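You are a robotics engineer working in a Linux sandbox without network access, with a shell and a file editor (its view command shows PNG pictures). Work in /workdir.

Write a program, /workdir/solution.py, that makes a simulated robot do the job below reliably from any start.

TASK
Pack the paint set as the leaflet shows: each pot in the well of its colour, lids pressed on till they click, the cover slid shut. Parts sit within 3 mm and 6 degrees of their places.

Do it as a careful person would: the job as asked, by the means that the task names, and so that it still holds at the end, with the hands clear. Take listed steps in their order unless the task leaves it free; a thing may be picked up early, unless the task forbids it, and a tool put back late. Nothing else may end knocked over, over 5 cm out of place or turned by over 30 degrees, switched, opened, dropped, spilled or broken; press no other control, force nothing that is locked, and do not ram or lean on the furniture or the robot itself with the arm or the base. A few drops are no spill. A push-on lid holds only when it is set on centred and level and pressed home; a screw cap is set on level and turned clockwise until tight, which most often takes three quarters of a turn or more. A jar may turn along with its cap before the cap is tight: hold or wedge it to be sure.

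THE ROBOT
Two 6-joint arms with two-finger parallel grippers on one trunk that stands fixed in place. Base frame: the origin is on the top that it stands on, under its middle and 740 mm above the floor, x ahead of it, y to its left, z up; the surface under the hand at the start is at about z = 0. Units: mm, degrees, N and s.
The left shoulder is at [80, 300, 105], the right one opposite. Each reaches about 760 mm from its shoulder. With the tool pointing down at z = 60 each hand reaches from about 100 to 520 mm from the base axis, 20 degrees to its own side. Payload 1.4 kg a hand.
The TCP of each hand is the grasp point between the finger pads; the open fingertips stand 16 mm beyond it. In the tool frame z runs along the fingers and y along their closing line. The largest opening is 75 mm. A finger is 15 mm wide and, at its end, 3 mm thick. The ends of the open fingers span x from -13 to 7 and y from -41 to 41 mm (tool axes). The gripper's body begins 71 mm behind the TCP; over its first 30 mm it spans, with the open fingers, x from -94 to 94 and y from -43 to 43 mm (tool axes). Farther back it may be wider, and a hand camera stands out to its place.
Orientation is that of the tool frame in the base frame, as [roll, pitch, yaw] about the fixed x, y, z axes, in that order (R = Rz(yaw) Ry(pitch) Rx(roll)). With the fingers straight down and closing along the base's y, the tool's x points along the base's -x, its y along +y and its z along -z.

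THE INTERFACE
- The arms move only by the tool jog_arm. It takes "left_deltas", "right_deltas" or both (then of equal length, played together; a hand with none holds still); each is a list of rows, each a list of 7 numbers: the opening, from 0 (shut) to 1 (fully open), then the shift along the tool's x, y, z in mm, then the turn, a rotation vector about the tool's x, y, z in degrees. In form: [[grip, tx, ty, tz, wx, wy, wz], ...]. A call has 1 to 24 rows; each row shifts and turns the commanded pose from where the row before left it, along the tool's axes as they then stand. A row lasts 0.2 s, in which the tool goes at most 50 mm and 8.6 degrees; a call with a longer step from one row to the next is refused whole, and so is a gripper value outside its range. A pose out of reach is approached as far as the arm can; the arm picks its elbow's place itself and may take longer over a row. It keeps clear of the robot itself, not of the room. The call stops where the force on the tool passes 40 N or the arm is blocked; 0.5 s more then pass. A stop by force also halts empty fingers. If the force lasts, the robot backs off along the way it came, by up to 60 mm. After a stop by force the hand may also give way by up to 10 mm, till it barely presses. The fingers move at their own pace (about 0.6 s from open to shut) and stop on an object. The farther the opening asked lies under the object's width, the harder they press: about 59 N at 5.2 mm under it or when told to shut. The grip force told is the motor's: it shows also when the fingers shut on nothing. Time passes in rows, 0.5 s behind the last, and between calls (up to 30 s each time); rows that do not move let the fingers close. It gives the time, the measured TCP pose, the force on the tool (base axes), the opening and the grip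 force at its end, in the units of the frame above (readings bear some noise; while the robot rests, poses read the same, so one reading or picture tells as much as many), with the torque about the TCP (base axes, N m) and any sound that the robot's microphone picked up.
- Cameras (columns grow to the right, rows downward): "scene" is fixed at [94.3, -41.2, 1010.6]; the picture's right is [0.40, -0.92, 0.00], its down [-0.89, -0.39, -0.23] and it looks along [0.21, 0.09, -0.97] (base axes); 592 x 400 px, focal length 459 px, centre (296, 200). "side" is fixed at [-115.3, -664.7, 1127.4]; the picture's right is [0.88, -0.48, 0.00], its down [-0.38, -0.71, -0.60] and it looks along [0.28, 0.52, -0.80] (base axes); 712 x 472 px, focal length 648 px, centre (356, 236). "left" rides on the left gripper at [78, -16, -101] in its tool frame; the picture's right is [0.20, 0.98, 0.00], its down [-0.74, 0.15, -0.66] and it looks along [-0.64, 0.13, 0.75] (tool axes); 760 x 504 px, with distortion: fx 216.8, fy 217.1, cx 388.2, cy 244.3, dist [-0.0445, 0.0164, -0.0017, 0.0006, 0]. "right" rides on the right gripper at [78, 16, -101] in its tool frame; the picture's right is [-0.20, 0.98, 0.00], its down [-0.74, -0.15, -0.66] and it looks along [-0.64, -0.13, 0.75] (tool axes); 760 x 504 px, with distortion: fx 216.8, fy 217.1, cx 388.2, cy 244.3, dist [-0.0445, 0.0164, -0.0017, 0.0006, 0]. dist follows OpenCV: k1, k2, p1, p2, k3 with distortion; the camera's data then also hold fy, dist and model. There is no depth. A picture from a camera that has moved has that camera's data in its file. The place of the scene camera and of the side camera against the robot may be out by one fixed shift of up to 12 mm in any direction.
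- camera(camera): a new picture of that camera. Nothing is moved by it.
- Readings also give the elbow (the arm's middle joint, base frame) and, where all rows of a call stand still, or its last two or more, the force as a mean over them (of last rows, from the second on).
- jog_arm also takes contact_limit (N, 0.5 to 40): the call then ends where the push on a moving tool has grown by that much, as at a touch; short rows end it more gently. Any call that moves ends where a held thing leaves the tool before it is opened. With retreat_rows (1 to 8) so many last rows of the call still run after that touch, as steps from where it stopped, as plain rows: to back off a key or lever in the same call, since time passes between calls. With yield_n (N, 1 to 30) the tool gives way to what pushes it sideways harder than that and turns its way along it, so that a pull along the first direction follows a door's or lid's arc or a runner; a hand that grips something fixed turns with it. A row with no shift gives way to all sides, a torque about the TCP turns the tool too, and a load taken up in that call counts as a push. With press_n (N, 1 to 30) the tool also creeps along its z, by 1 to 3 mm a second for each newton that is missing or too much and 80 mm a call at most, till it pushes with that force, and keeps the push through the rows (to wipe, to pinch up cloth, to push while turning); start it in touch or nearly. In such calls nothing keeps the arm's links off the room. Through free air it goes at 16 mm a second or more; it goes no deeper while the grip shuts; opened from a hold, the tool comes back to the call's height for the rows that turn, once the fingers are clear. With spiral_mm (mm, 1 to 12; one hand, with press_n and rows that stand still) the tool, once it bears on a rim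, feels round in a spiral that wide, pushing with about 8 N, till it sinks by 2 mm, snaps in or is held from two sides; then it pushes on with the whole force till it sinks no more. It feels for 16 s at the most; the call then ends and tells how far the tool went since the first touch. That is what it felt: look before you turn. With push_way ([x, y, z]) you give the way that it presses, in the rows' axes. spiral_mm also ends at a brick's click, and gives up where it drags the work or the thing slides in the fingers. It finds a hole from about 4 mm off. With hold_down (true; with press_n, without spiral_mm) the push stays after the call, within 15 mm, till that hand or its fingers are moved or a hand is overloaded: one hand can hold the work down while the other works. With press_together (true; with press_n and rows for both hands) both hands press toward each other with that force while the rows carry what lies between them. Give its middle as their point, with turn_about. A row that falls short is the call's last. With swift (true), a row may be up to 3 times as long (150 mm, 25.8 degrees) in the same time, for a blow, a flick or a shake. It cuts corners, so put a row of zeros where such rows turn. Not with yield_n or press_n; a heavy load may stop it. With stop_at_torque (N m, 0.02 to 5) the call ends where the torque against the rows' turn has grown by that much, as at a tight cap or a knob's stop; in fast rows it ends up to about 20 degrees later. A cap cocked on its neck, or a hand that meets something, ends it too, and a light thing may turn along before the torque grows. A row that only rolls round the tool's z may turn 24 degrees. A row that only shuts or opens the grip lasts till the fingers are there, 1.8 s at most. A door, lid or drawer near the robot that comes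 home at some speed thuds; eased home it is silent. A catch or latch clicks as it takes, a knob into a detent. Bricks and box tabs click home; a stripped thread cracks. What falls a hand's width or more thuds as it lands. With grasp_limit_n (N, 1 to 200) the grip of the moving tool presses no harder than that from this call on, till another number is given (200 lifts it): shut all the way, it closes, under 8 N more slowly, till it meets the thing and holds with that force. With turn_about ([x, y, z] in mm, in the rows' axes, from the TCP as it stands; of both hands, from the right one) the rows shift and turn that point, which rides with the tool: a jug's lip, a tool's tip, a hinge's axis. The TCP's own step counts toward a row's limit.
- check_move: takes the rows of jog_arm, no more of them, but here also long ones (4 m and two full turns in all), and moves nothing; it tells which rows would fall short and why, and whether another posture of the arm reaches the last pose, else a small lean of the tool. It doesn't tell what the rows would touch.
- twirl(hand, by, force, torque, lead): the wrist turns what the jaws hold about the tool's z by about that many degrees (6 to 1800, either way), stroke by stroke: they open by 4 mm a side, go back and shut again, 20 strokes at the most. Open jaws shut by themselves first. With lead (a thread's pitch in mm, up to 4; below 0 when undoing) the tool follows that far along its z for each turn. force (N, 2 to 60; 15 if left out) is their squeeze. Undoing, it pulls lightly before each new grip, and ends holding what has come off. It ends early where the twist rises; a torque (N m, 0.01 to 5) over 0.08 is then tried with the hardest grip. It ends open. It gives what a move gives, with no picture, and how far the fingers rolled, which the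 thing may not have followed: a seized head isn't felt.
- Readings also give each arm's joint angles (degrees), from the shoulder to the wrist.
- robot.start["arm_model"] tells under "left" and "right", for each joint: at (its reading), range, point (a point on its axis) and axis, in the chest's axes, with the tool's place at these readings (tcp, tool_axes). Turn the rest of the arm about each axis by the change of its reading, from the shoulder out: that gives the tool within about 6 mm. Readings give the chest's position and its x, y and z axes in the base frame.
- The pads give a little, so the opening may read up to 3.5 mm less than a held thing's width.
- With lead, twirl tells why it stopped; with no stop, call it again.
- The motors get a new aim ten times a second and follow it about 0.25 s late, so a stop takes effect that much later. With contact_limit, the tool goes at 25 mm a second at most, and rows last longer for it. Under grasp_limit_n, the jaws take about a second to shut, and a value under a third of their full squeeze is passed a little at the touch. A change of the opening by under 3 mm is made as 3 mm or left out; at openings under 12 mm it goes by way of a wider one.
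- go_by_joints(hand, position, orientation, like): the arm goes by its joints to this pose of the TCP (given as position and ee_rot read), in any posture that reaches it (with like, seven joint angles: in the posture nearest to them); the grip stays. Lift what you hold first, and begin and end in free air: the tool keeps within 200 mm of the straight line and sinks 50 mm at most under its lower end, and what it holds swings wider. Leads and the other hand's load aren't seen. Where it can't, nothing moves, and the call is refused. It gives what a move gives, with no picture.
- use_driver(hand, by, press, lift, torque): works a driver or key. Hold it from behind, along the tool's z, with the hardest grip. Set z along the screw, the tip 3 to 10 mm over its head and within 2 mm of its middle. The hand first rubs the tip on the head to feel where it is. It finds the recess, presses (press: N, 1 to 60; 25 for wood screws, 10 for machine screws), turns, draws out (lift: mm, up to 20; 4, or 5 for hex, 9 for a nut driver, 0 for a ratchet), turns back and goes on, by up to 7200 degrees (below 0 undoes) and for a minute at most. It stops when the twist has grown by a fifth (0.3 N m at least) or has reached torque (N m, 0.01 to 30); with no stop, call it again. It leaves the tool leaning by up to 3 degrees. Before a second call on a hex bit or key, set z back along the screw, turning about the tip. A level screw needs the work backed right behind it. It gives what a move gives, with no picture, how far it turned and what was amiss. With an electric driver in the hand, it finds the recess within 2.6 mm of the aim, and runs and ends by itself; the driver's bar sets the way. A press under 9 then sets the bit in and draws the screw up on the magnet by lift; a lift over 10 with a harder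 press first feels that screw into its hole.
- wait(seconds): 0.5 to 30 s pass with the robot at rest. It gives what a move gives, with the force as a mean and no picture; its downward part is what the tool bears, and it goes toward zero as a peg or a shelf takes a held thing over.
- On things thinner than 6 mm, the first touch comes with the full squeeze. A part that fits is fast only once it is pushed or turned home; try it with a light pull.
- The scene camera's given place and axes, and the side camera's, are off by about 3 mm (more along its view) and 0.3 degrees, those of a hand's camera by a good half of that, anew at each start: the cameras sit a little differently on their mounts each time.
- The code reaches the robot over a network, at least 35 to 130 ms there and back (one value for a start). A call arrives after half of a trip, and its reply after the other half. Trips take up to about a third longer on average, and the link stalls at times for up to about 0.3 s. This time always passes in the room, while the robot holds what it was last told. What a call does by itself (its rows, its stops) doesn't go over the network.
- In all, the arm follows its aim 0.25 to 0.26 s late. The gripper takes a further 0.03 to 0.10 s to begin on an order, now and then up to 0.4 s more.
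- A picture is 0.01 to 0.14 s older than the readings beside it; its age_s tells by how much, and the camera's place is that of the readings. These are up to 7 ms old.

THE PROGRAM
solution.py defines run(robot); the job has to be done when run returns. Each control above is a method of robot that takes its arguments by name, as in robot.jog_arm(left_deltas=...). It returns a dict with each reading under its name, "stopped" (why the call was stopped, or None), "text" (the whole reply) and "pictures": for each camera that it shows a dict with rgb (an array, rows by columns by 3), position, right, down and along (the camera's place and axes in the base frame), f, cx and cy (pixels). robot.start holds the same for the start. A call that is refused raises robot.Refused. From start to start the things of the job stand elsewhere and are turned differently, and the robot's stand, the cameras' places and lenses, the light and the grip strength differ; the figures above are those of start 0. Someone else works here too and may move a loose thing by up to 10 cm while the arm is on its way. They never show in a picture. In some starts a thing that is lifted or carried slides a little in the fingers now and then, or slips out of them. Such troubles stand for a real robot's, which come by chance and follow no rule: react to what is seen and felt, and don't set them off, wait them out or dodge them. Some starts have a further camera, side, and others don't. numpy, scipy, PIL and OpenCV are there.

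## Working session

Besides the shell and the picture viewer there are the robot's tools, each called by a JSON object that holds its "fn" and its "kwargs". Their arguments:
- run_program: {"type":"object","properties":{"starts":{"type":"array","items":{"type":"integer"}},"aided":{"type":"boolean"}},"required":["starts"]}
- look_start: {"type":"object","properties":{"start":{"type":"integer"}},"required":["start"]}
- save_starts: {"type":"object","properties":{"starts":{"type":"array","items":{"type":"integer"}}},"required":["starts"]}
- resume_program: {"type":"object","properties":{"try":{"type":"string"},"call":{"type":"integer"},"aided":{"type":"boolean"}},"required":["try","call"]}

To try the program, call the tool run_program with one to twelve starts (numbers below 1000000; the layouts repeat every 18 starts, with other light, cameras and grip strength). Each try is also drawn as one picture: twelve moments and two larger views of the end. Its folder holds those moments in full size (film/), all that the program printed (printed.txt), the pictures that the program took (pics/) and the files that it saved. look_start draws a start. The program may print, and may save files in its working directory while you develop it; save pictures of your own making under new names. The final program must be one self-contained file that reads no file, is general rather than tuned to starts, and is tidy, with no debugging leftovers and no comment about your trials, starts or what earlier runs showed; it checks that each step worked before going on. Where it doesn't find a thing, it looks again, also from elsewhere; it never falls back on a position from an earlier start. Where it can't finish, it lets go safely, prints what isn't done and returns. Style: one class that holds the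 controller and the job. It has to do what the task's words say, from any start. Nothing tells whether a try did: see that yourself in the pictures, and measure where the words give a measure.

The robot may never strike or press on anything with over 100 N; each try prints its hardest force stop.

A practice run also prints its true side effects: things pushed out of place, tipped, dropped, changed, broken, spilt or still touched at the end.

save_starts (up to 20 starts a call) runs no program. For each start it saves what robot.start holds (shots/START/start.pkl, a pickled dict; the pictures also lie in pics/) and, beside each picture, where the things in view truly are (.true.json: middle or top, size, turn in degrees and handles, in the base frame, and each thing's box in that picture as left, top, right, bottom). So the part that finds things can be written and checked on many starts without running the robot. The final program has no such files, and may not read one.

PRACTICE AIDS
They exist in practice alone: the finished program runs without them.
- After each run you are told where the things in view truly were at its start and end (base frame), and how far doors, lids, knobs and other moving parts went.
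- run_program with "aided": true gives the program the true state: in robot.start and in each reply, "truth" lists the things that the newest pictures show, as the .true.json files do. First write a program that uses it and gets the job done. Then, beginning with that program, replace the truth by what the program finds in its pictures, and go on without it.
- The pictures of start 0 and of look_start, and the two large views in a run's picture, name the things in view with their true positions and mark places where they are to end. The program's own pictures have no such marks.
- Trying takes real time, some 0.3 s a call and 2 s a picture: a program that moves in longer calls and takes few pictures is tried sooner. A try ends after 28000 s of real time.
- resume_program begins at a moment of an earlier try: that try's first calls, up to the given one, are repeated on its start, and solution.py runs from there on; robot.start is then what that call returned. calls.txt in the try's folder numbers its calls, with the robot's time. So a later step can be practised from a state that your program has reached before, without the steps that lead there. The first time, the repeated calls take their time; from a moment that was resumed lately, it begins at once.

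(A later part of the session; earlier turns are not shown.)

View /workdir/w/sc0.png

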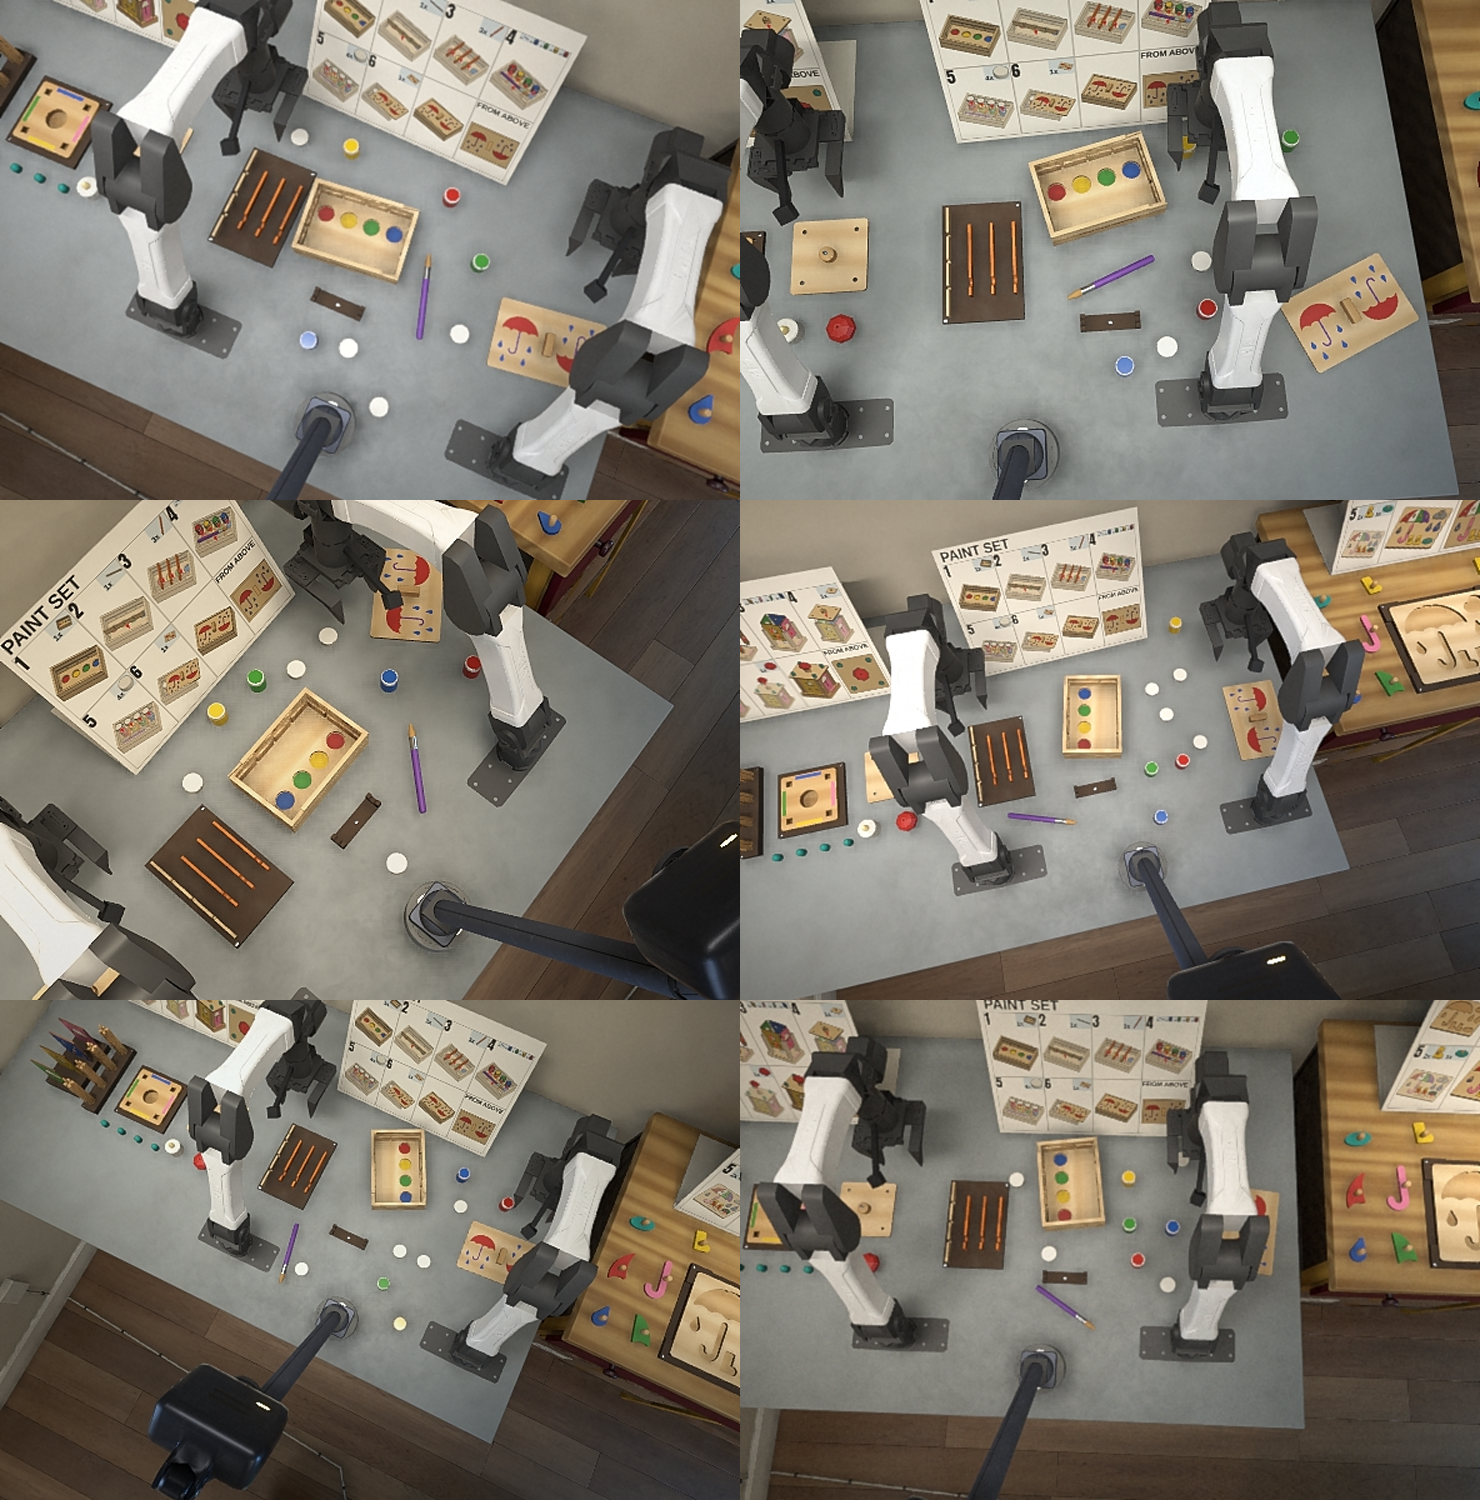

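View /workdir/w/sc1.png

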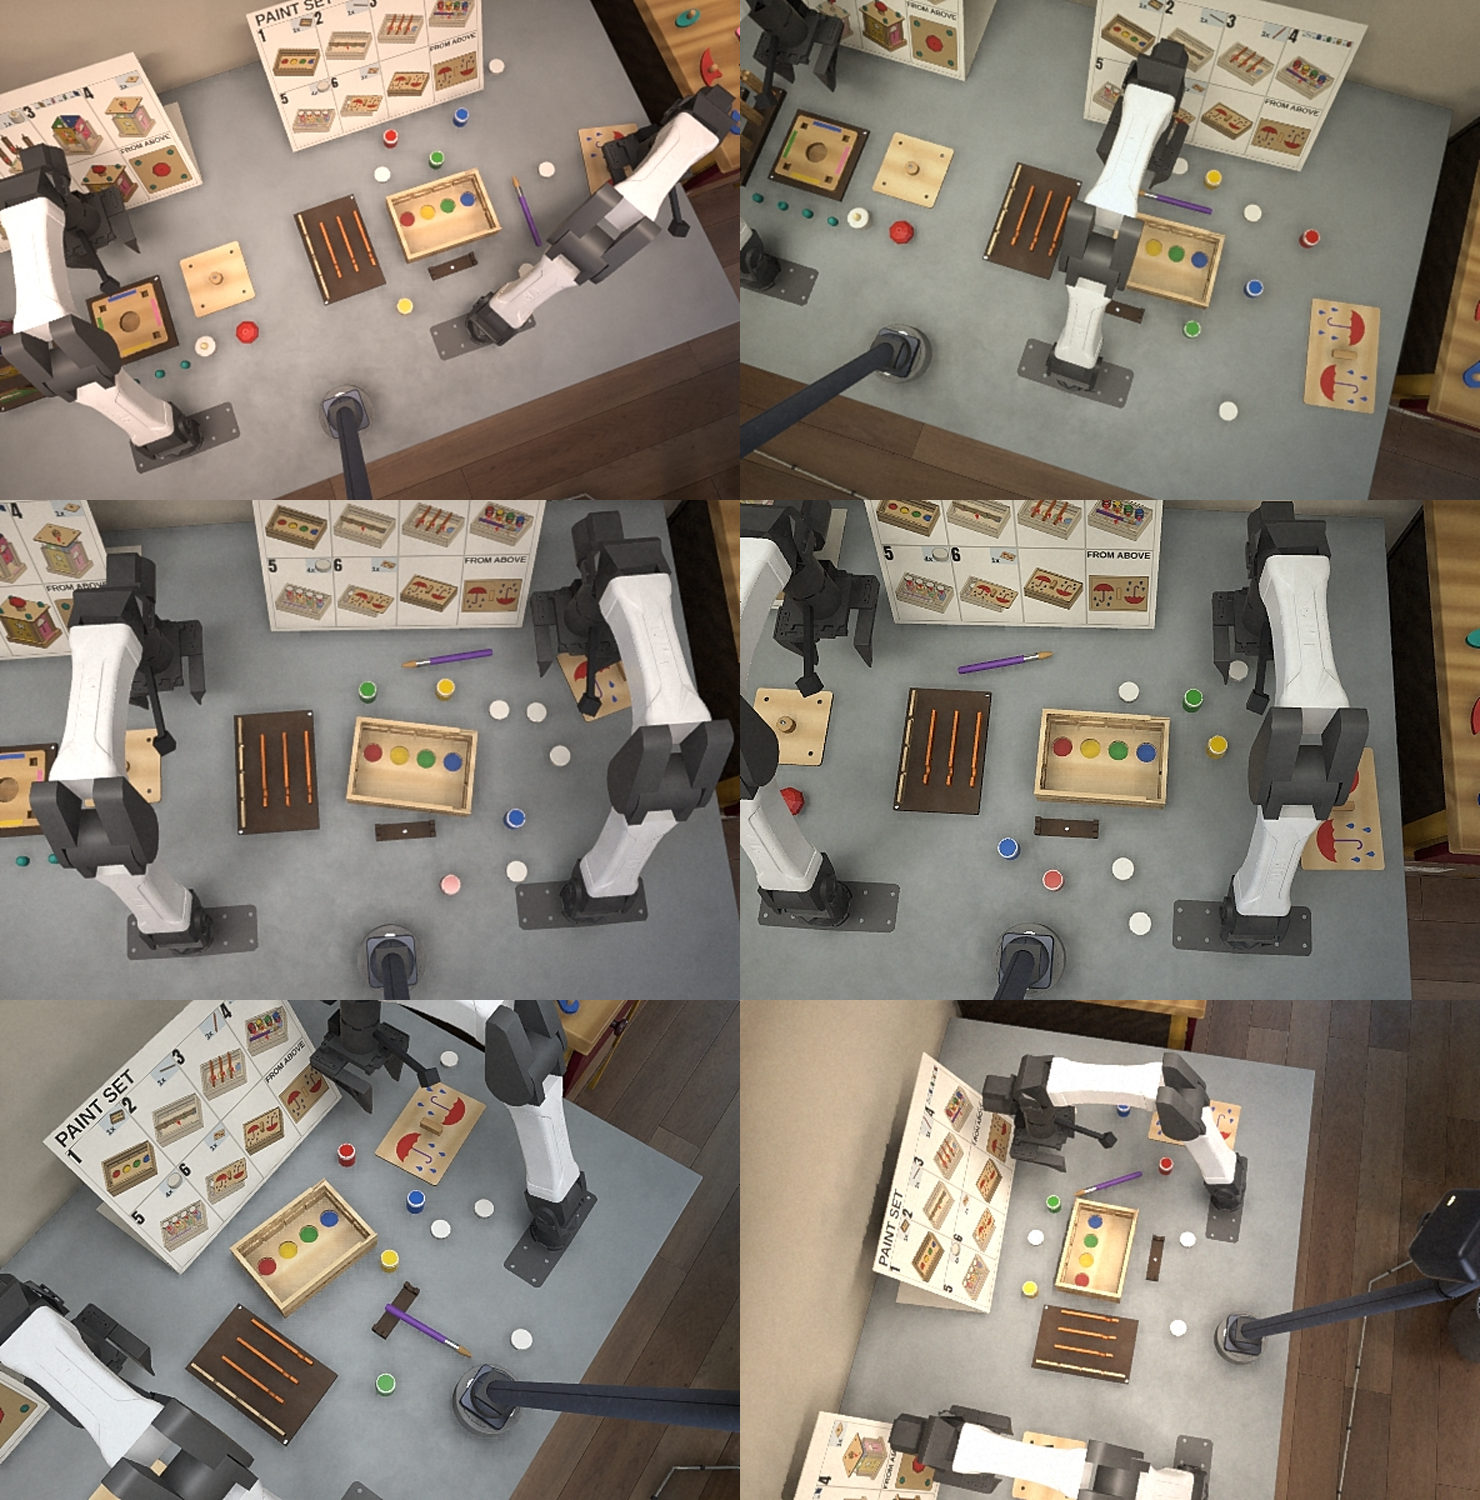

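View /workdir/w/sc2.png

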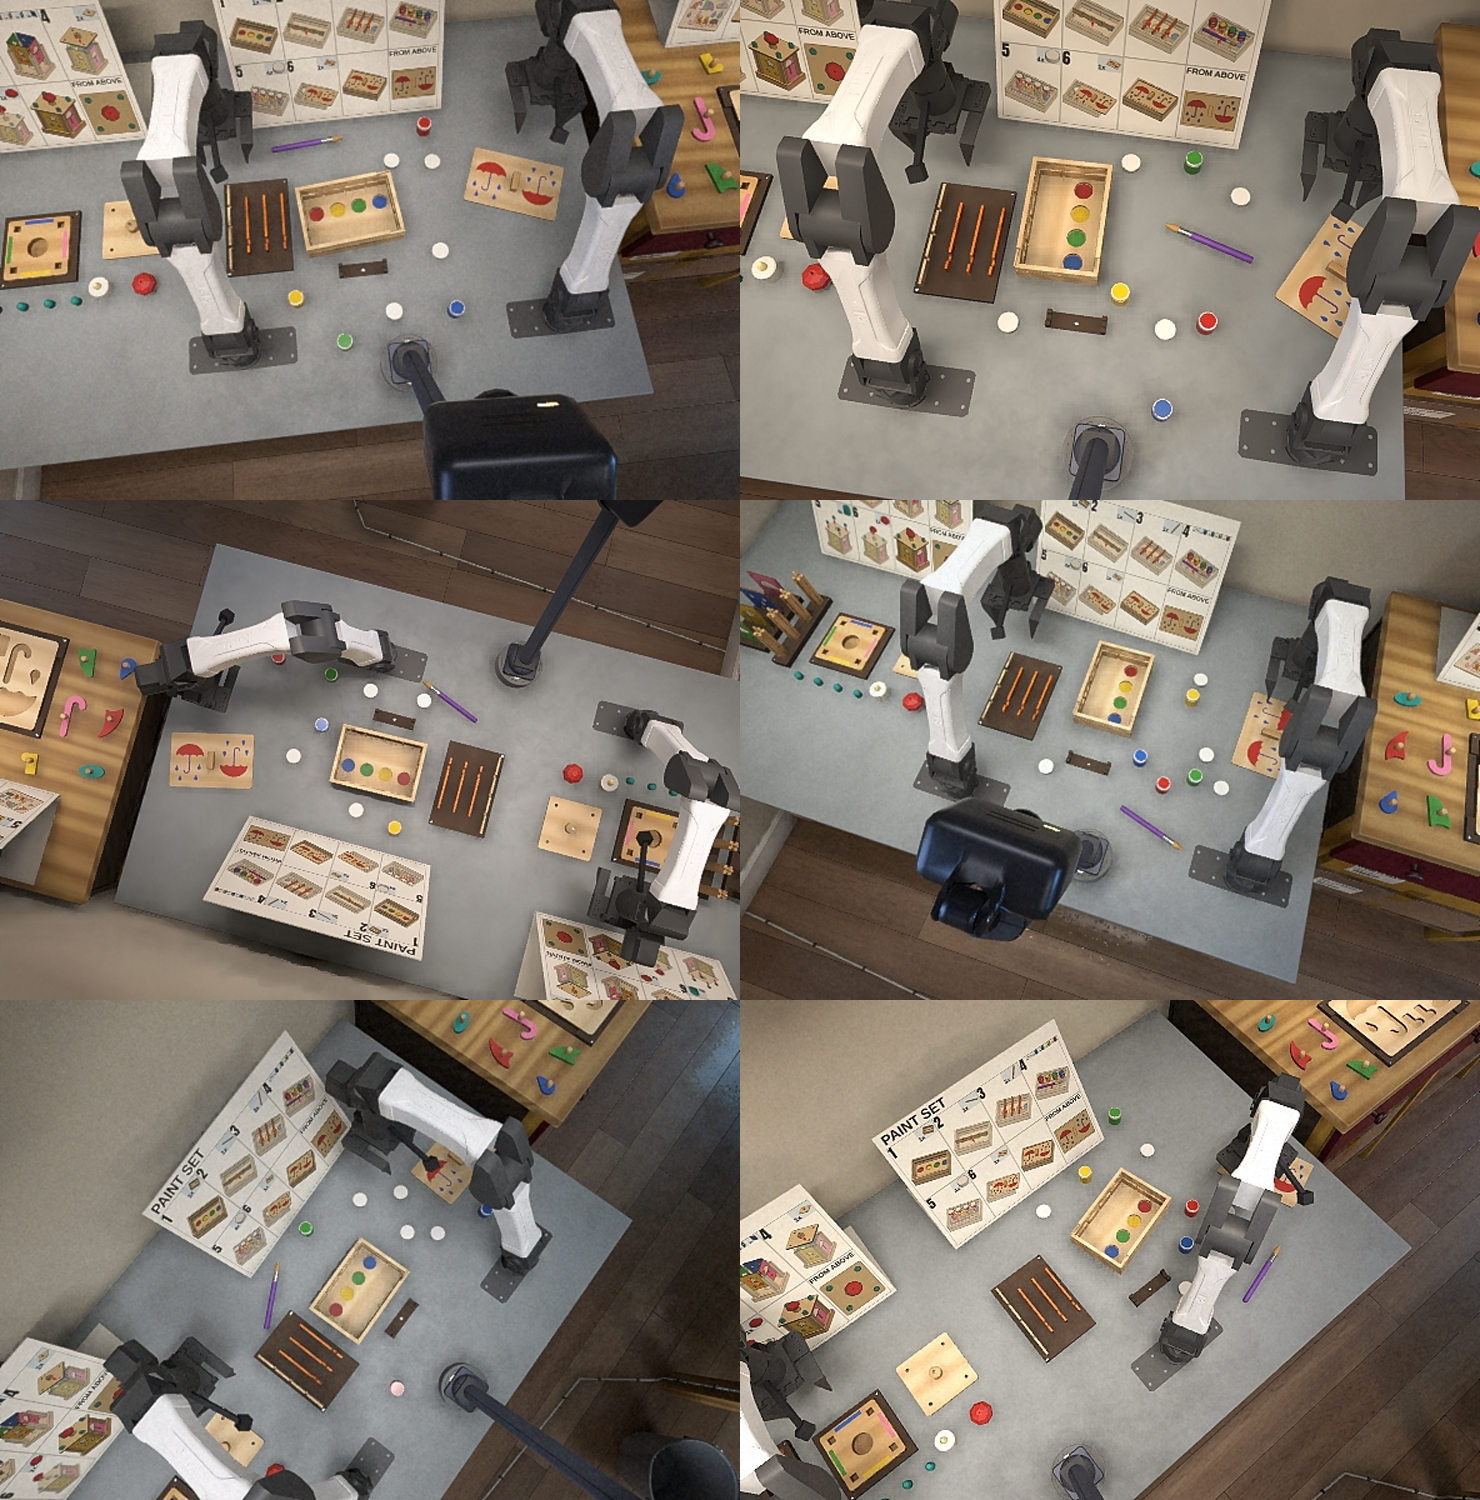

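```bash
cd /workdir; cat > w/tab.py <<'E'
import json,glob,pickle
for i in range(18):
    th={}
    for f in glob.glob(f'shots/{i}/pics/*.true.json'):
        for t in json.load(open(f))['things']:
            th[(t['name'],tuple(t['centre']))]=t
    s=pickle.load(open(f'shots/{i}/start.pkl','rb'))
    print('==',i,s['left_position'],s['left_ee_rot'],s['right_position'],s['right_ee_rot'],list(s['pictures']))
    by={}
    for (n,c),t in sorted(th.items()):
        by.setdefault(n,[]).append(f"({c[0]:.0f},{c[1]:.0f},{c[2]:.0f})@{t['yaw']:.0f}")
    for n,v in by.items():
        if n in('paint case','long divider','short divider','paint pot','pot lid','chunky brush','sliding cover'): print('  ',n,' '.join(v))
E
python3 w/tab.py; python3 - <<'E'
import json,glob
names={}
for f in glob.glob('/workdir/shots/*/pics/*.true.json'):
    for t in json.load(open(f))['things']:
        names.setdefault(t['name'],set()).add((tuple(t['size']),tuple(k for k in t if k not in('name','centre','size','yaw','tilt','foot_top_z','box'))))
for n,v in names.items(): print(n,v)
E
```

```text
== 0 [397.5, 294.8, 116.1] [-179.4, -0.5, 180.0] [398.6, -294.5, 120.7] [179.3, -1.2, 179.9] ['scene', 'right', 'left', 'side']
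   chunky brush (263,-71,6)@15
   long divider (300,312,14)@0
   paint case (318,82,26)@-85
   paint pot (113,81,16)@134 (353,-139,16)@165 (446,-49,16)@110 (462,154,16)@57
   pot lid (59,-71,6)@-174 (128,14,6)@124 (225,-152,6)@53 (448,254,6)@48
   short divider (300,207,14)@0 (300,242,14)@0 (300,277,14)@0
   sliding cover (267,-298,10)@-83
== 1 [398.6, 294.5, 105.0] [-179.3, -0.3, -179.8] [398.9, -294.8, 120.6] [179.2, -1.1, -179.5] ['scene', 'right', 'left', 'side']
   chunky brush (260,-144,6)@112
   long divider (300,112,14)@0
   paint case (405,-131,26)@-76
   paint pot (119,-156,16)@31 (198,-289,16)@-5 (471,-453,16)@55 (472,-283,16)@24
   pot lid (145,-223,6)@53 (278,-290,6)@-139 (363,-367,6)@88 (515,-372,6)@60
   short divider (300,7,14)@0 (300,42,14)@0 (300,77,14)@0
   sliding cover (182,-515,10)@-66
== 2 [396.3, 295.3, 115.5] [-179.5, -0.9, -179.9] [398.3, -294.8, 120.8] [179.4, -1.3, 179.9] ['scene', 'right', 'left', 'side']
   chunky brush (171,-170,6)@-44
   long divider (300,212,14)@0
   paint case (321,-56,26)@92
   paint pot (207,-370,16)@-120 (300,-259,16)@61 (472,-117,16)@-125 (481,-31,16)@176
   pot lid (98,-26,6)@-99 (433,80,6)@-133 (438,-261,6)@-15 (439,-178,6)@-164
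   short divider (300,107,14)@0 (300,142,14)@0 (300,177,14)@0
   sliding cover (385,-420,10)@124
== 3 [394.7, 294.7, 117.9] [-179.4, -1.3, -179.9] [396.5, -295.8, 122.9] [179.6, -1.6, 179.7] ['scene', 'right', 'left', 'side']
   chunky brush (147,190,6)@-109
   long divider (300,312,14)@0
   paint case (353,33,26)@-12
   paint pot (93,-64,16)@-150 (202,-70,16)@116 (205,-143,16)@-36 (550,-218,16)@151
   pot lid (244,-198,6)@82 (327,-139,6)@-156 (397,-121,6)@144 (420,-197,6)@144
   short divider (300,207,14)@0 (300,242,14)@0 (300,277,14)@0
   sliding cover (271,-346,10)@-3
== 4 [398.8, 294.1, 114.9] [-179.2, -0.2, -179.8] [397.6, -295.1, 121.1] [179.4, -1.4, 179.8] ['scene', 'right', 'left', 'side']
   chunky brush (91,177,6)@-168
   long divider (300,312,14)@0
   paint case (391,25,26)@-154
   paint pot (54,-138,16)@-14 (122,-63,16)@40 (430,-252,16)@-174 (453,-126,16)@-20
   pot lid (70,130,6)@4 (212,-65,6)@-75 (214,-128,6)@-140 (379,-154,6)@122
   short divider (300,207,14)@0 (300,242,14)@0 (300,277,14)@0
   sliding cover (306,-292,10)@93
== 5 [398.7, 294.0, 116.1] [-179.3, -0.3, -179.8] [397.8, -295.3, 127.7] [179.4, -1.4, 179.6] ['scene', 'right', 'left', 'side']
   chunky brush (126,-43,6)@-123
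   long divider (300,212,14)@0
   paint case (392,-42,26)@7
   paint pot (230,-191,16)@133 (303,-263,16)@172 (307,-171,16)@-164 (411,-167,16)@44
   pot lid (182,-257,6)@34 (240,-1,6)@-15 (403,80,6)@-8 (464,-284,6)@-27
   short divider (300,107,14)@0 (300,142,14)@0 (300,177,14)@0
   sliding cover (310,-429,10)@-7
== 6 [398.0, 294.5, 117.6] [-179.4, -0.4, 180.0] [190.1, -630.3, 118.5] [-179.3, 0.1, 179.6] ['scene', 'right', 'left', 'side']
   chunky brush (245,-469,6)@-3
   long divider (300,-38,14)@0
   paint case (288,-302,26)@-91
   paint pot (147,-170,16)@-117 (404,-336,16)@164 (473,-417,16)@148 (479,-265,16)@-109
   pot lid (131,-420,6)@-77 (311,-541,6)@79 (415,-223,6)@128 (558,-533,6)@134
   short divider (300,-143,14)@0 (300,-108,14)@0 (300,-73,14)@0
   sliding cover (265,-677,10)@-13
== 7 [397.6, 294.1, 113.7] [-179.2, -0.5, -179.9] [399.4, -295.2, 120.1] [179.5, -0.9, -179.7] ['scene', 'right', 'left', 'side']
   chunky brush (411,-374,6)@92
   long divider (300,-88,14)@0
   paint case (296,-389,26)@-88
   paint pot (193,-473,16)@17 (296,-558,16)@103 (415,-632,16)@151 (470,-435,16)@89
   pot lid (78,-573,6)@-56 (433,-522,6)@130 (476,-271,6)@14 (479,-369,6)@88
   short divider (300,-193,14)@0 (300,-158,14)@0 (300,-123,14)@0
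   sliding cover (231,-741,10)@9
== 8 [394.4, 295.1, 119.4] [-179.5, -1.3, -179.8] [398.5, -294.6, 120.9] [179.4, -1.3, 179.9] ['scene', 'right', 'left', 'side']
   chunky brush (468,-132,6)@95
   long divider (300,212,14)@0
   paint case (286,-56,26)@-101
   paint pot (102,-99,16)@-176 (195,-209,16)@85 (412,-121,16)@178 (417,4,16)@-148
   pot lid (114,-205,6)@104 (291,-296,6)@172 (365,-267,6)@-111 (374,-207,6)@65
   short divider (300,107,14)@0 (300,142,14)@0 (300,177,14)@0
   sliding cover (428,-420,10)@-74
== 9 [398.5, 294.8, 114.6] [-179.4, -0.3, -179.8] [399.9, -294.2, 120.0] [179.3, -0.8, 179.8] ['scene', 'right', 'left', 'side']
   chunky brush (449,78,6)@-76
   long divider (300,212,14)@0
   paint case (293,-87,26)@-91
   paint pot (111,-25,16)@14 (153,44,16)@166 (324,-258,16)@109 (397,-219,16)@-114
   pot lid (58,-153,6)@119 (134,-124,6)@-34 (409,-120,6)@-149 (455,-291,6)@-112
   short divider (300,107,14)@0 (300,142,14)@0 (300,177,14)@0
   sliding cover (243,-443,10)@-177
== 10 [399.2, 294.3, 116.6] [-179.3, -0.2, -179.9] [399.1, -294.5, 120.6] [179.4, -1.1, 179.9] ['scene', 'right', 'left', 'side']
   chunky brush (130,-40,8)@-175
   long divider (300,212,14)@0
   paint case (365,-35,26)@-104
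   paint pot (136,68,16)@-16 (244,-96,16)@160 (268,-207,16)@83 (413,-212,16)@-71
   pot lid (7,-112,6)@44 (172,-267,6)@-105 (209,-194,6)@177 (382,-484,6)@65
   short divider (300,107,14)@0 (300,142,14)@0 (300,177,14)@0
   sliding cover (328,-345,10)@-85
== 11 [398.9, 295.0, 116.5] [-179.4, -0.1, -179.8] [397.9, -294.4, 121.9] [179.2, -1.4, -180.0] ['scene', 'right', 'left', 'side']
   chunky brush (314,-285,6)@29
   long divider (300,112,14)@0
   paint case (308,-130,26)@-92
   paint pot (199,-341,16)@-161 (310,-464,16)@125 (418,-216,16)@72 (429,-27,16)@36
   pot lid (123,-2,6)@-55 (130,-189,6)@134 (428,-440,6)@42 (442,-140,6)@16
   short divider (300,7,14)@0 (300,42,14)@0 (300,77,14)@0
   sliding cover (152,-463,10)@-3
== 12 [397.0, 295.3, 115.2] [-179.5, -0.7, -179.7] [398.2, -294.6, 120.5] [179.3, -1.3, 179.8] ['scene', 'right', 'left', 'side']
   chunky brush (473,148,6)@-85
   long divider (300,312,14)@0
   paint case (298,76,26)@-84
   paint pot (52,110,16)@-88 (90,-102,16)@-45 (142,193,16)@157 (480,-97,16)@-177
   pot lid (101,13,6)@39 (210,-92,6)@16 (402,-104,6)@25 (413,-21,6)@68
   short divider (300,207,14)@0 (300,242,14)@0 (300,277,14)@0
   sliding cover (337,-264,10)@-111
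== 13 [393.9, 295.3, 116.0] [-179.4, -1.4, -179.8] [398.9, -294.6, 120.3] [179.1, -1.1, -179.2] ['scene', 'right', 'left', 'side']
   chunky brush (351,-129,6)@73
   long divider (300,312,14)@0
   paint case (349,104,26)@-179
   paint pot (74,-83,16)@-100 (213,-137,16)@64 (241,0,16)@-143 (487,-91,16)@-110
   pot lid (175,166,6)@23 (197,-76,6)@-56 (439,-175,6)@137 (477,14,6)@179
   short divider (300,207,14)@0 (300,242,14)@0 (300,277,14)@0
   sliding cover (327,-338,10)@-29
== 14 [397.2, 295.0, 114.9] [-179.4, -0.6, -179.8] [189.2, -630.5, 117.0] [-179.1, -0.1, 179.6] ['scene', 'right', 'left', 'side']
   chunky brush (118,-127,6)@-112
   long divider (300,12,14)@0
   paint case (296,-247,26)@-89
   paint pot (123,-526,16)@76 (131,-401,16)@7 (245,-391,16)@179 (424,-176,16)@-169
   pot lid (132,-184,6)@-63 (141,-306,6)@113 (329,-436,6)@-47 (409,-268,6)@24
   short divider (300,-93,14)@0 (300,-58,14)@0 (300,-23,14)@0
   sliding cover (386,-612,10)@-77
== 15 [397.4, 295.1, 114.6] [-179.5, -0.7, -179.9] [399.5, -295.0, 120.2] [179.4, -1.0, 179.8] ['scene', 'right', 'left', 'side']
   chunky brush (96,-105,6)@-108
   long divider (300,312,14)@0
   paint case (369,61,26)@-179
   paint pot (188,-103,16)@41 (225,-162,16)@-31 (231,-40,16)@172 (406,-110,16)@101
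   pot lid (154,145,6)@-61 (223,-221,6)@135 (286,-173,6)@24 (462,-117,6)@-118
   short divider (300,207,14)@0 (300,242,14)@0 (300,277,14)@0
   sliding cover (376,-296,10)@-4
== 16 [394.7, 294.8, 109.0] [-179.5, -1.1, -179.8] [398.8, -294.9, 122.3] [179.4, -0.7, 179.7] ['scene', 'right', 'left', 'side']
   chunky brush (449,95,6)@-61
   long divider (300,212,14)@0
   paint case (299,-30,26)@-88
   paint pot (110,86,16)@178 (184,-347,16)@26 (480,-66,16)@-7 (492,-379,16)@-12
   pot lid (239,-240,6)@-92 (295,-200,6)@139 (363,-266,6)@-12 (427,-195,6)@44
   short divider (300,107,14)@0 (300,142,14)@0 (300,177,14)@0
   sliding cover (310,-410,10)@-93
== 17 [397.8, 294.6, 115.7] [-179.4, -0.5, -179.9] [190.8, -630.1, 117.9] [-179.2, 0.3, 179.6] ['scene', 'right', 'left', 'side']
   chunky brush (64,-544,6)@-74
   long divider (300,-88,14)@0
   paint case (341,-384,26)@106
   paint pot (212,-458,16)@-171 (268,-525,16)@-98 (481,-396,16)@-62 (557,-545,16)@82
   pot lid (141,-395,6)@92 (216,-584,6)@153 (444,-548,6)@71 (471,-272,6)@72
   short divider (300,-193,14)@0 (300,-158,14)@0 (300,-123,14)@0
   sliding cover (239,-727,10)@-158
paint case {((190.0, 130.0, 53.0), ())}
long divider {((175.0, 4.0, 22.0), ())}
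short divider {((115.0, 4.0, 22.0), ())}
paint pot {((30.0, 30.0, 32.0), ())}
chunky brush {((152.0, 12.0, 12.0), ())}
sliding cover {((186.0, 122.0, 20.0), ())}
pot lid {((32.0, 32.0, 11.0), ())}
umbrella piece {((56.0, 57.0, 25.0), ())}
roof plate {((120.0, 120.0, 30.0), ())}
night light base {((120.0, 120.0, 18.0), ())}
```

```bash
cd /workdir; cat > w/common.py <<'E'
import cv2, numpy as np, pickle, json, glob
def load(i): return pickle.load(open(f'/workdir/shots/{i}/start.pkl','rb'))
def truth(i):
    th={}
    for f in glob.glob(f'/workdir/shots/{i}/pics/*.true.json'):
        for t in json.load(open(f))['things']:
            th[(t['name'],tuple(t['centre']))]=t
    return list(th.values())
def proj(p,X):
    X=np.asarray(X,float); d=X-np.asarray(p['position'])
    x=d@np.asarray(p['right']); y=d@np.asarray(p['down']); z=d@np.asarray(p['along'])
    x=x/z;y=y/z
    if 'dist' in p:
        k1,k2,p1,p2,k3=p['dist']; r2=x*x+y*y; g=1+k1*r2+k2*r2*r2+k3*r2**3
        x,y=x*g+2*p1*x*y+p2*(r2+2*x*x), y*g+p1*(r2+2*y*y)+2*p2*x*y
    return np.stack([p['f']*x+p['cx'],p.get('fy',p['f'])*y+p['cy']],-1)
def planeview(p,O,U,V,w,h,s):
    u,v=np.meshgrid((np.arange(int(w*s))+.5)/s,(np.arange(int(h*s))+.5)/s)
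    X=np.asarray(O,float)+u[...,None]*np.asarray(U,float)+v[...,None]*np.asarray(V,float)
    q=proj(p,X).astype(np.float32)
    return cv2.remap(p['rgb'],q[...,0],q[...,1],cv2.INTER_CUBIC)
def save(n,rgb): cv2.imwrite(n,rgb[...,::-1])
E
python3 - <<'E'
import cv2, numpy as np
ims=[]
for i in range(18):
    a=cv2.imread(f'/workdir/shots/{i}/pics/000_right.png'); ims.append(cv2.resize(a[::-1,::-1],(380,252),interpolation=cv2.INTER_AREA))
cv2.imwrite('/workdir/w/r.png',np.vstack([np.hstack(ims[j*3:j*3+3]) for j in range(6)]))
E
```

```text
(no output)
```

{"fn": "look_start", "kwargs": {"start": 7}}

```text
clock: 0.0
left_position: [397.6, 294.1, 113.7]
left_ee_rot: [-179.2, -0.5, -179.9]
left_force: [-0.3, 0.0, -0.3]
left_wrist_torque: [0.0, -0.04, 0.0]
left_grip_width: 75.1
left_gripper_force: 0.0
left_joint angles: [0.5, 25.0, 0.0, 76.6, 78.8, 89.2, 0.6]
left_elbow: [191.1, 299.0, 344.0]
right_position: [399.4, -295.2, 120.1]
right_ee_rot: [179.5, -0.9, -179.7]
right_force: [0.2, 0.0, -0.2]
right_wrist_torque: [0.02, -0.02, -0.01]
right_grip_width: 75.1
right_gripper_force: 0.1
right_joint angles: [0.5, 26.0, 0.0, 73.8, 81.1, 89.5, 0.2]
right_elbow: [196.1, -298.9, 342.0]
chest position: [0.1, -0.0, 105.1]
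chest axes: [[1.0, 0.0, 0.0], [0.0, 1.0, 0.0], [0.0, 0.0, 1.0]]
pictures: runs/002_start7/pics/000_scene.png, runs/002_start7/pics/000_right.png, runs/002_start7/pics/000_left.png, runs/002_start7/pics/000_side.png
```

View /workdir/w/r.png

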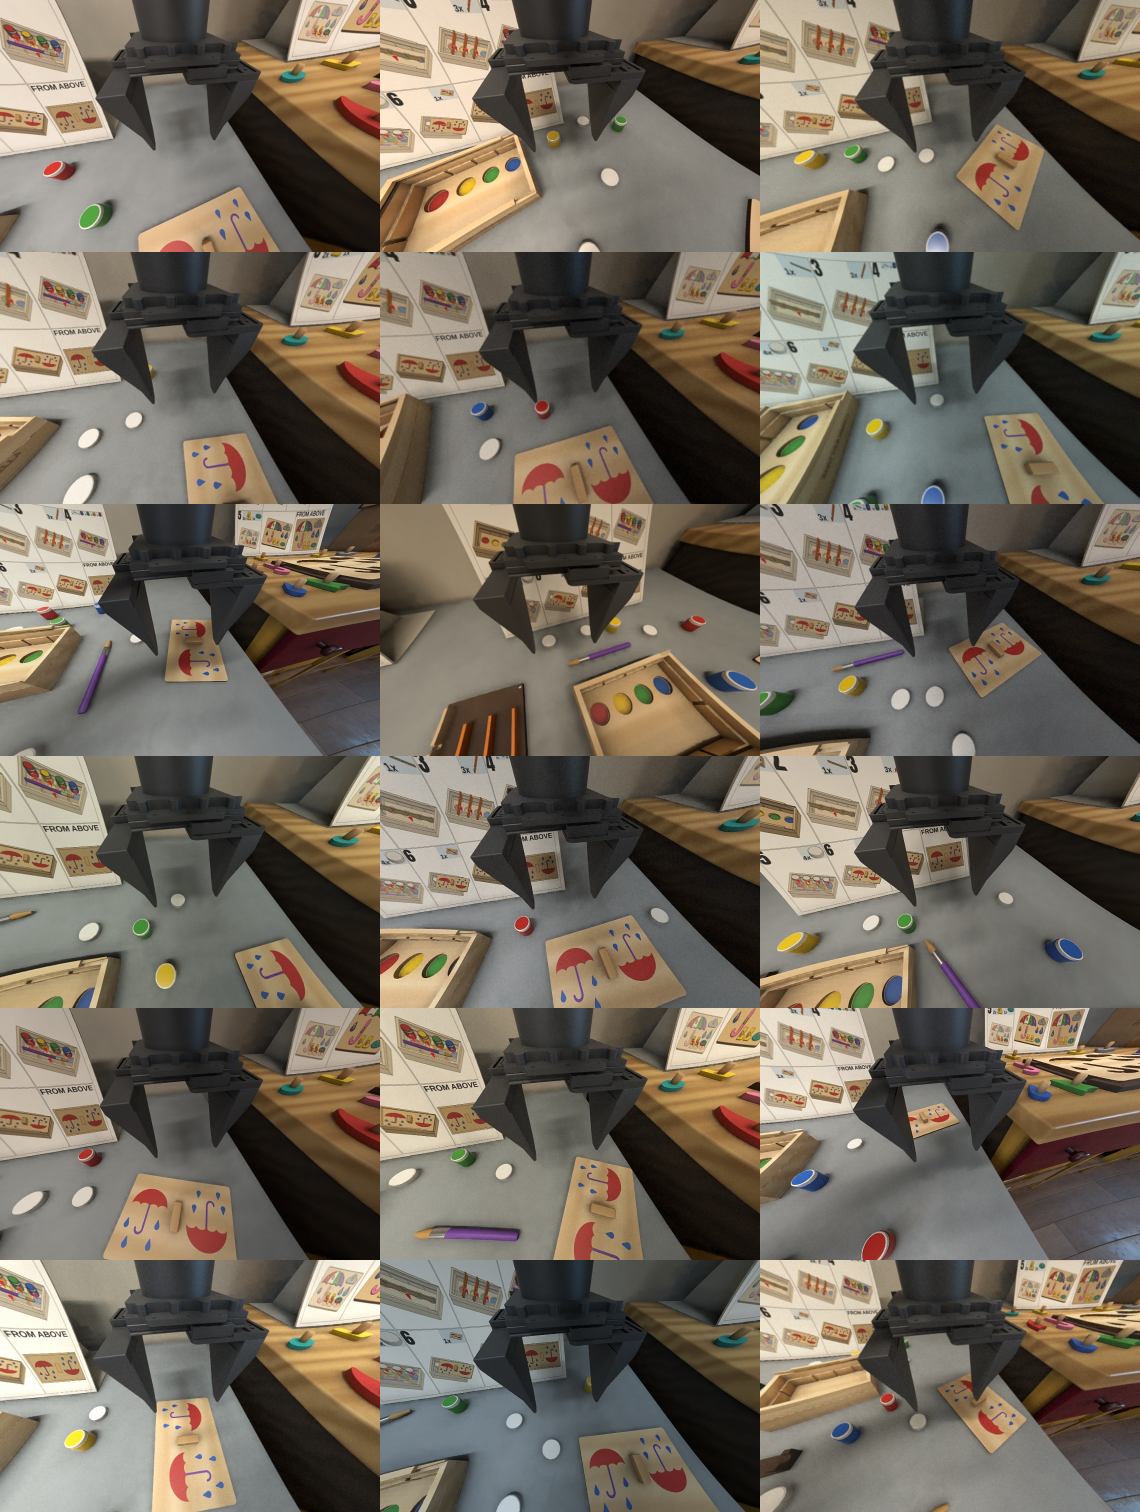

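View /workdir/runs/002_start7/pics/000_side.png

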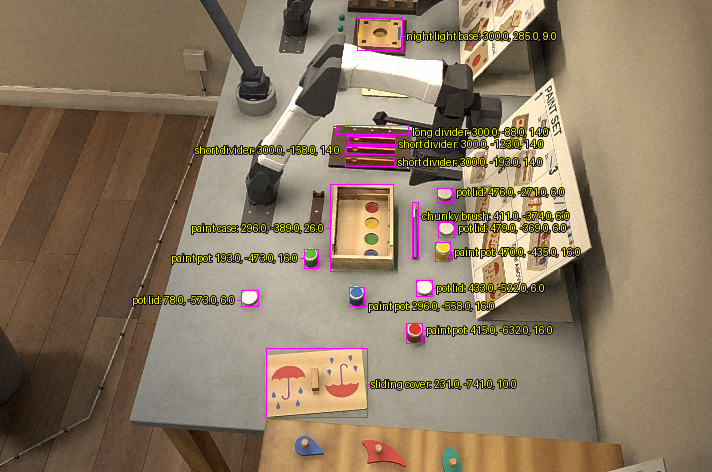

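```bash
cd /workdir; ls -R runs | head -30; python3 - <<'E'
import cv2, numpy as np
for i,c in [(1,'right'),(0,'left'),(7,'right'),(10,'right')]:
    a=cv2.imread(f'/workdir/shots/{i}/pics/000_{c}.png')[::-1,::-1]
    cv2.imwrite(f'/workdir/w/h{i}.png',cv2.resize(a,None,fx=2,fy=2,interpolation=cv2.INTER_CUBIC))
E
```

```text
runs:
002_start7

runs/002_start7:
pics

runs/002_start7/pics:
000_left.json
000_left.png
000_right.json
000_right.png
000_scene.json
000_scene.png
000_side.json
000_side.png
```

View /workdir/w/h1.png

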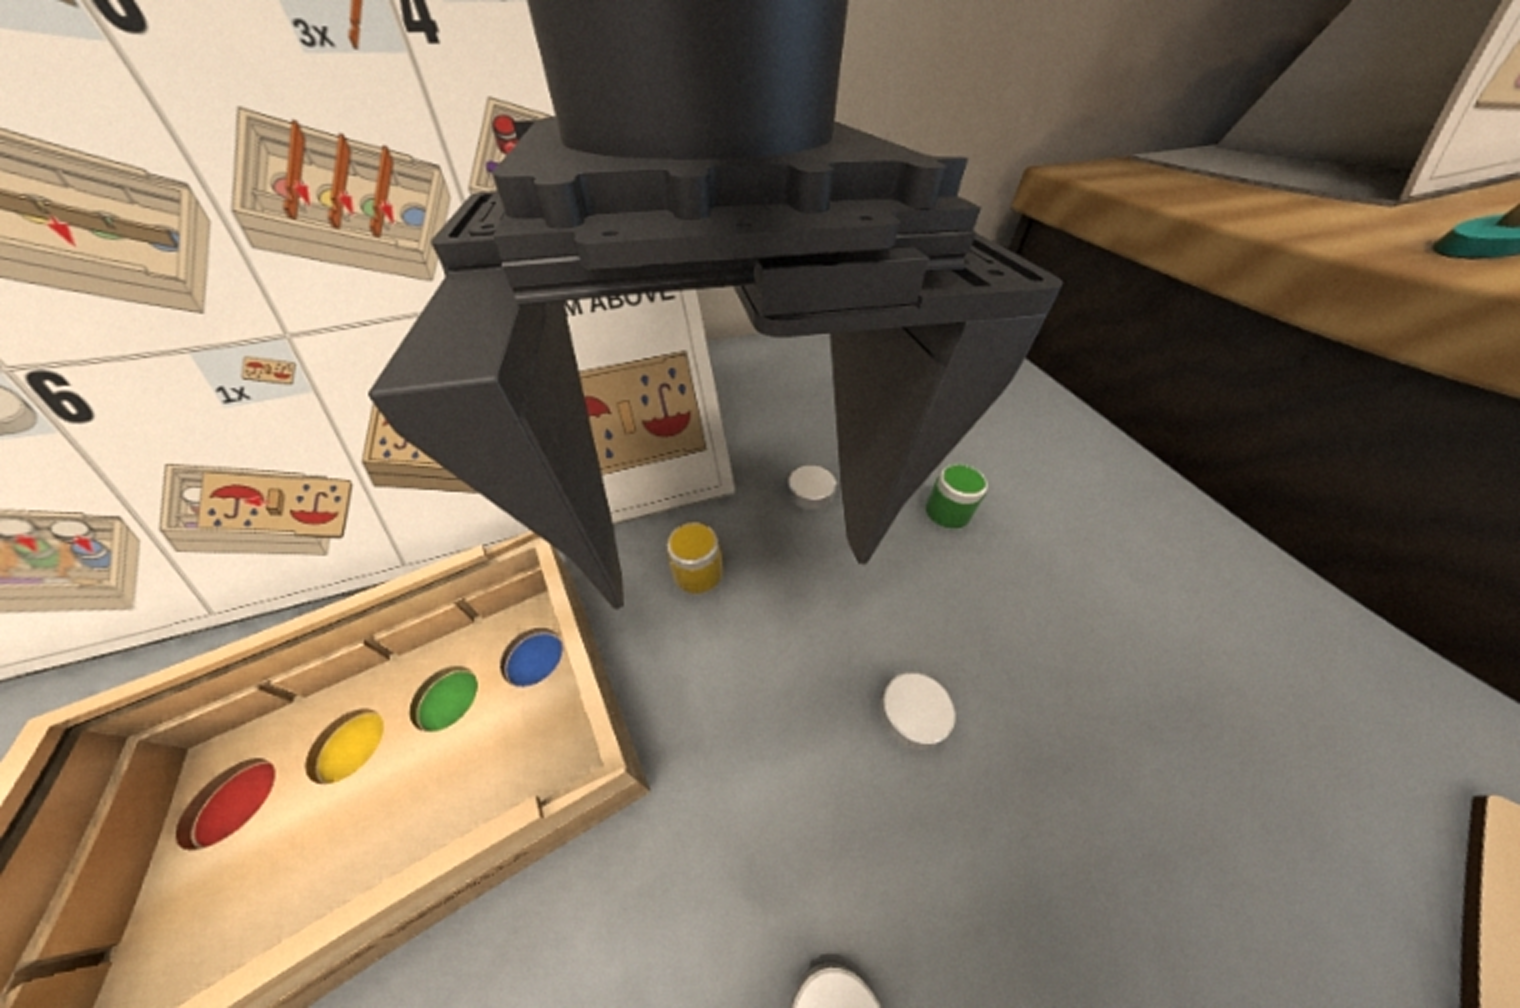

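```bash
cd /workdir; cat > solution.py <<'E'
import numpy as np, time, pickle
from scipy.spatial.transform import Rotation as Rot
def pose(r,h):
    return np.array(r[h+'_position'],float), Rot.from_euler('xyz',r[h+'_ee_rot'],degrees=True).as_matrix()
def down(yaw,pitch=0):
    return Rot.from_euler('zy',[0,0]).as_matrix()@Rot.from_euler('z',yaw,degrees=True).as_matrix()@Rot.from_euler('y',-pitch,degrees=True).as_matrix()@np.diag([-1.,1,-1])
def run(robot):
    log=[]
    cmd={h:pose(robot.start,h) for h in('left','right')}
    def move(h,p,R,g=1):
        p0,R0=cmd[h]; p=np.array(p,float)
        rv=Rot.from_matrix(R0.T@R).as_rotvec(degrees=True)
        n=int(max(1,np.ceil(np.linalg.norm(p-p0)/40),np.ceil(np.linalg.norm(rv)/8)))
        rows=[];Rk=R0
        for k in range(n):
            rows.append([g,*(Rk.T@(p-p0)/n),*(rv/n)]); Rk=Rk@Rot.from_rotvec(rv/n,degrees=True).as_matrix()
        rows=[[float(x) for x in r] for r in rows]
        t=time.time()
        r=robot.jog_arm(**{h+'_deltas':rows})
        cmd[h]=(p,R)
        pm,Rm=pose(r,h)
        print('move',h,p,'n',n,'err',(pm-p).round(1),Rot.from_matrix(Rm@R.T).as_rotvec(degrees=True).round(1),r['stopped'],r[h+'_force'],r['clock'],list(r['pictures']),round(time.time()-t,2))
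        return r
    def snap(h):
        t=time.time()
        r=robot.camera(camera=h); log.append(r); print('  snap',list(r),round(time.time()-t,2)) if len(log)==1 else None
        return r
    r=move('left',(380,250,150),down(-10)); print(r['text'])
    print(robot.check_move(left_deltas=[[1,-300,0,0,0,0,0]])['text'])
    r=snap('left'); print(r['text'])
    for p,y,pt in [((430,230,230),-20,50),((470,150,250),-15,60),((470,60,250),-25,60),((460,150,170),-15,60),((460,50,170),-25,60),
                   ((380,100,130),-30,0),((380,82,90),0,0),((330,82,90),-90,0),((330,40,90),-90,0),((300,120,100),-120,0),((330,130,100),40,0),((350,82,120),0,-25),
                   ((360,260,80),0,0),((300,200,70),-90,0),((300,330,70),90,0),((300,260,60),90,0),((200,150,80),-90,0)]:
        move('left',p,down(y,pt)); snap('left')
    snap('scene'); snap('side')
    pickle.dump(log,open('log.pkl','wb'))
E
```

```text
(no output)
```

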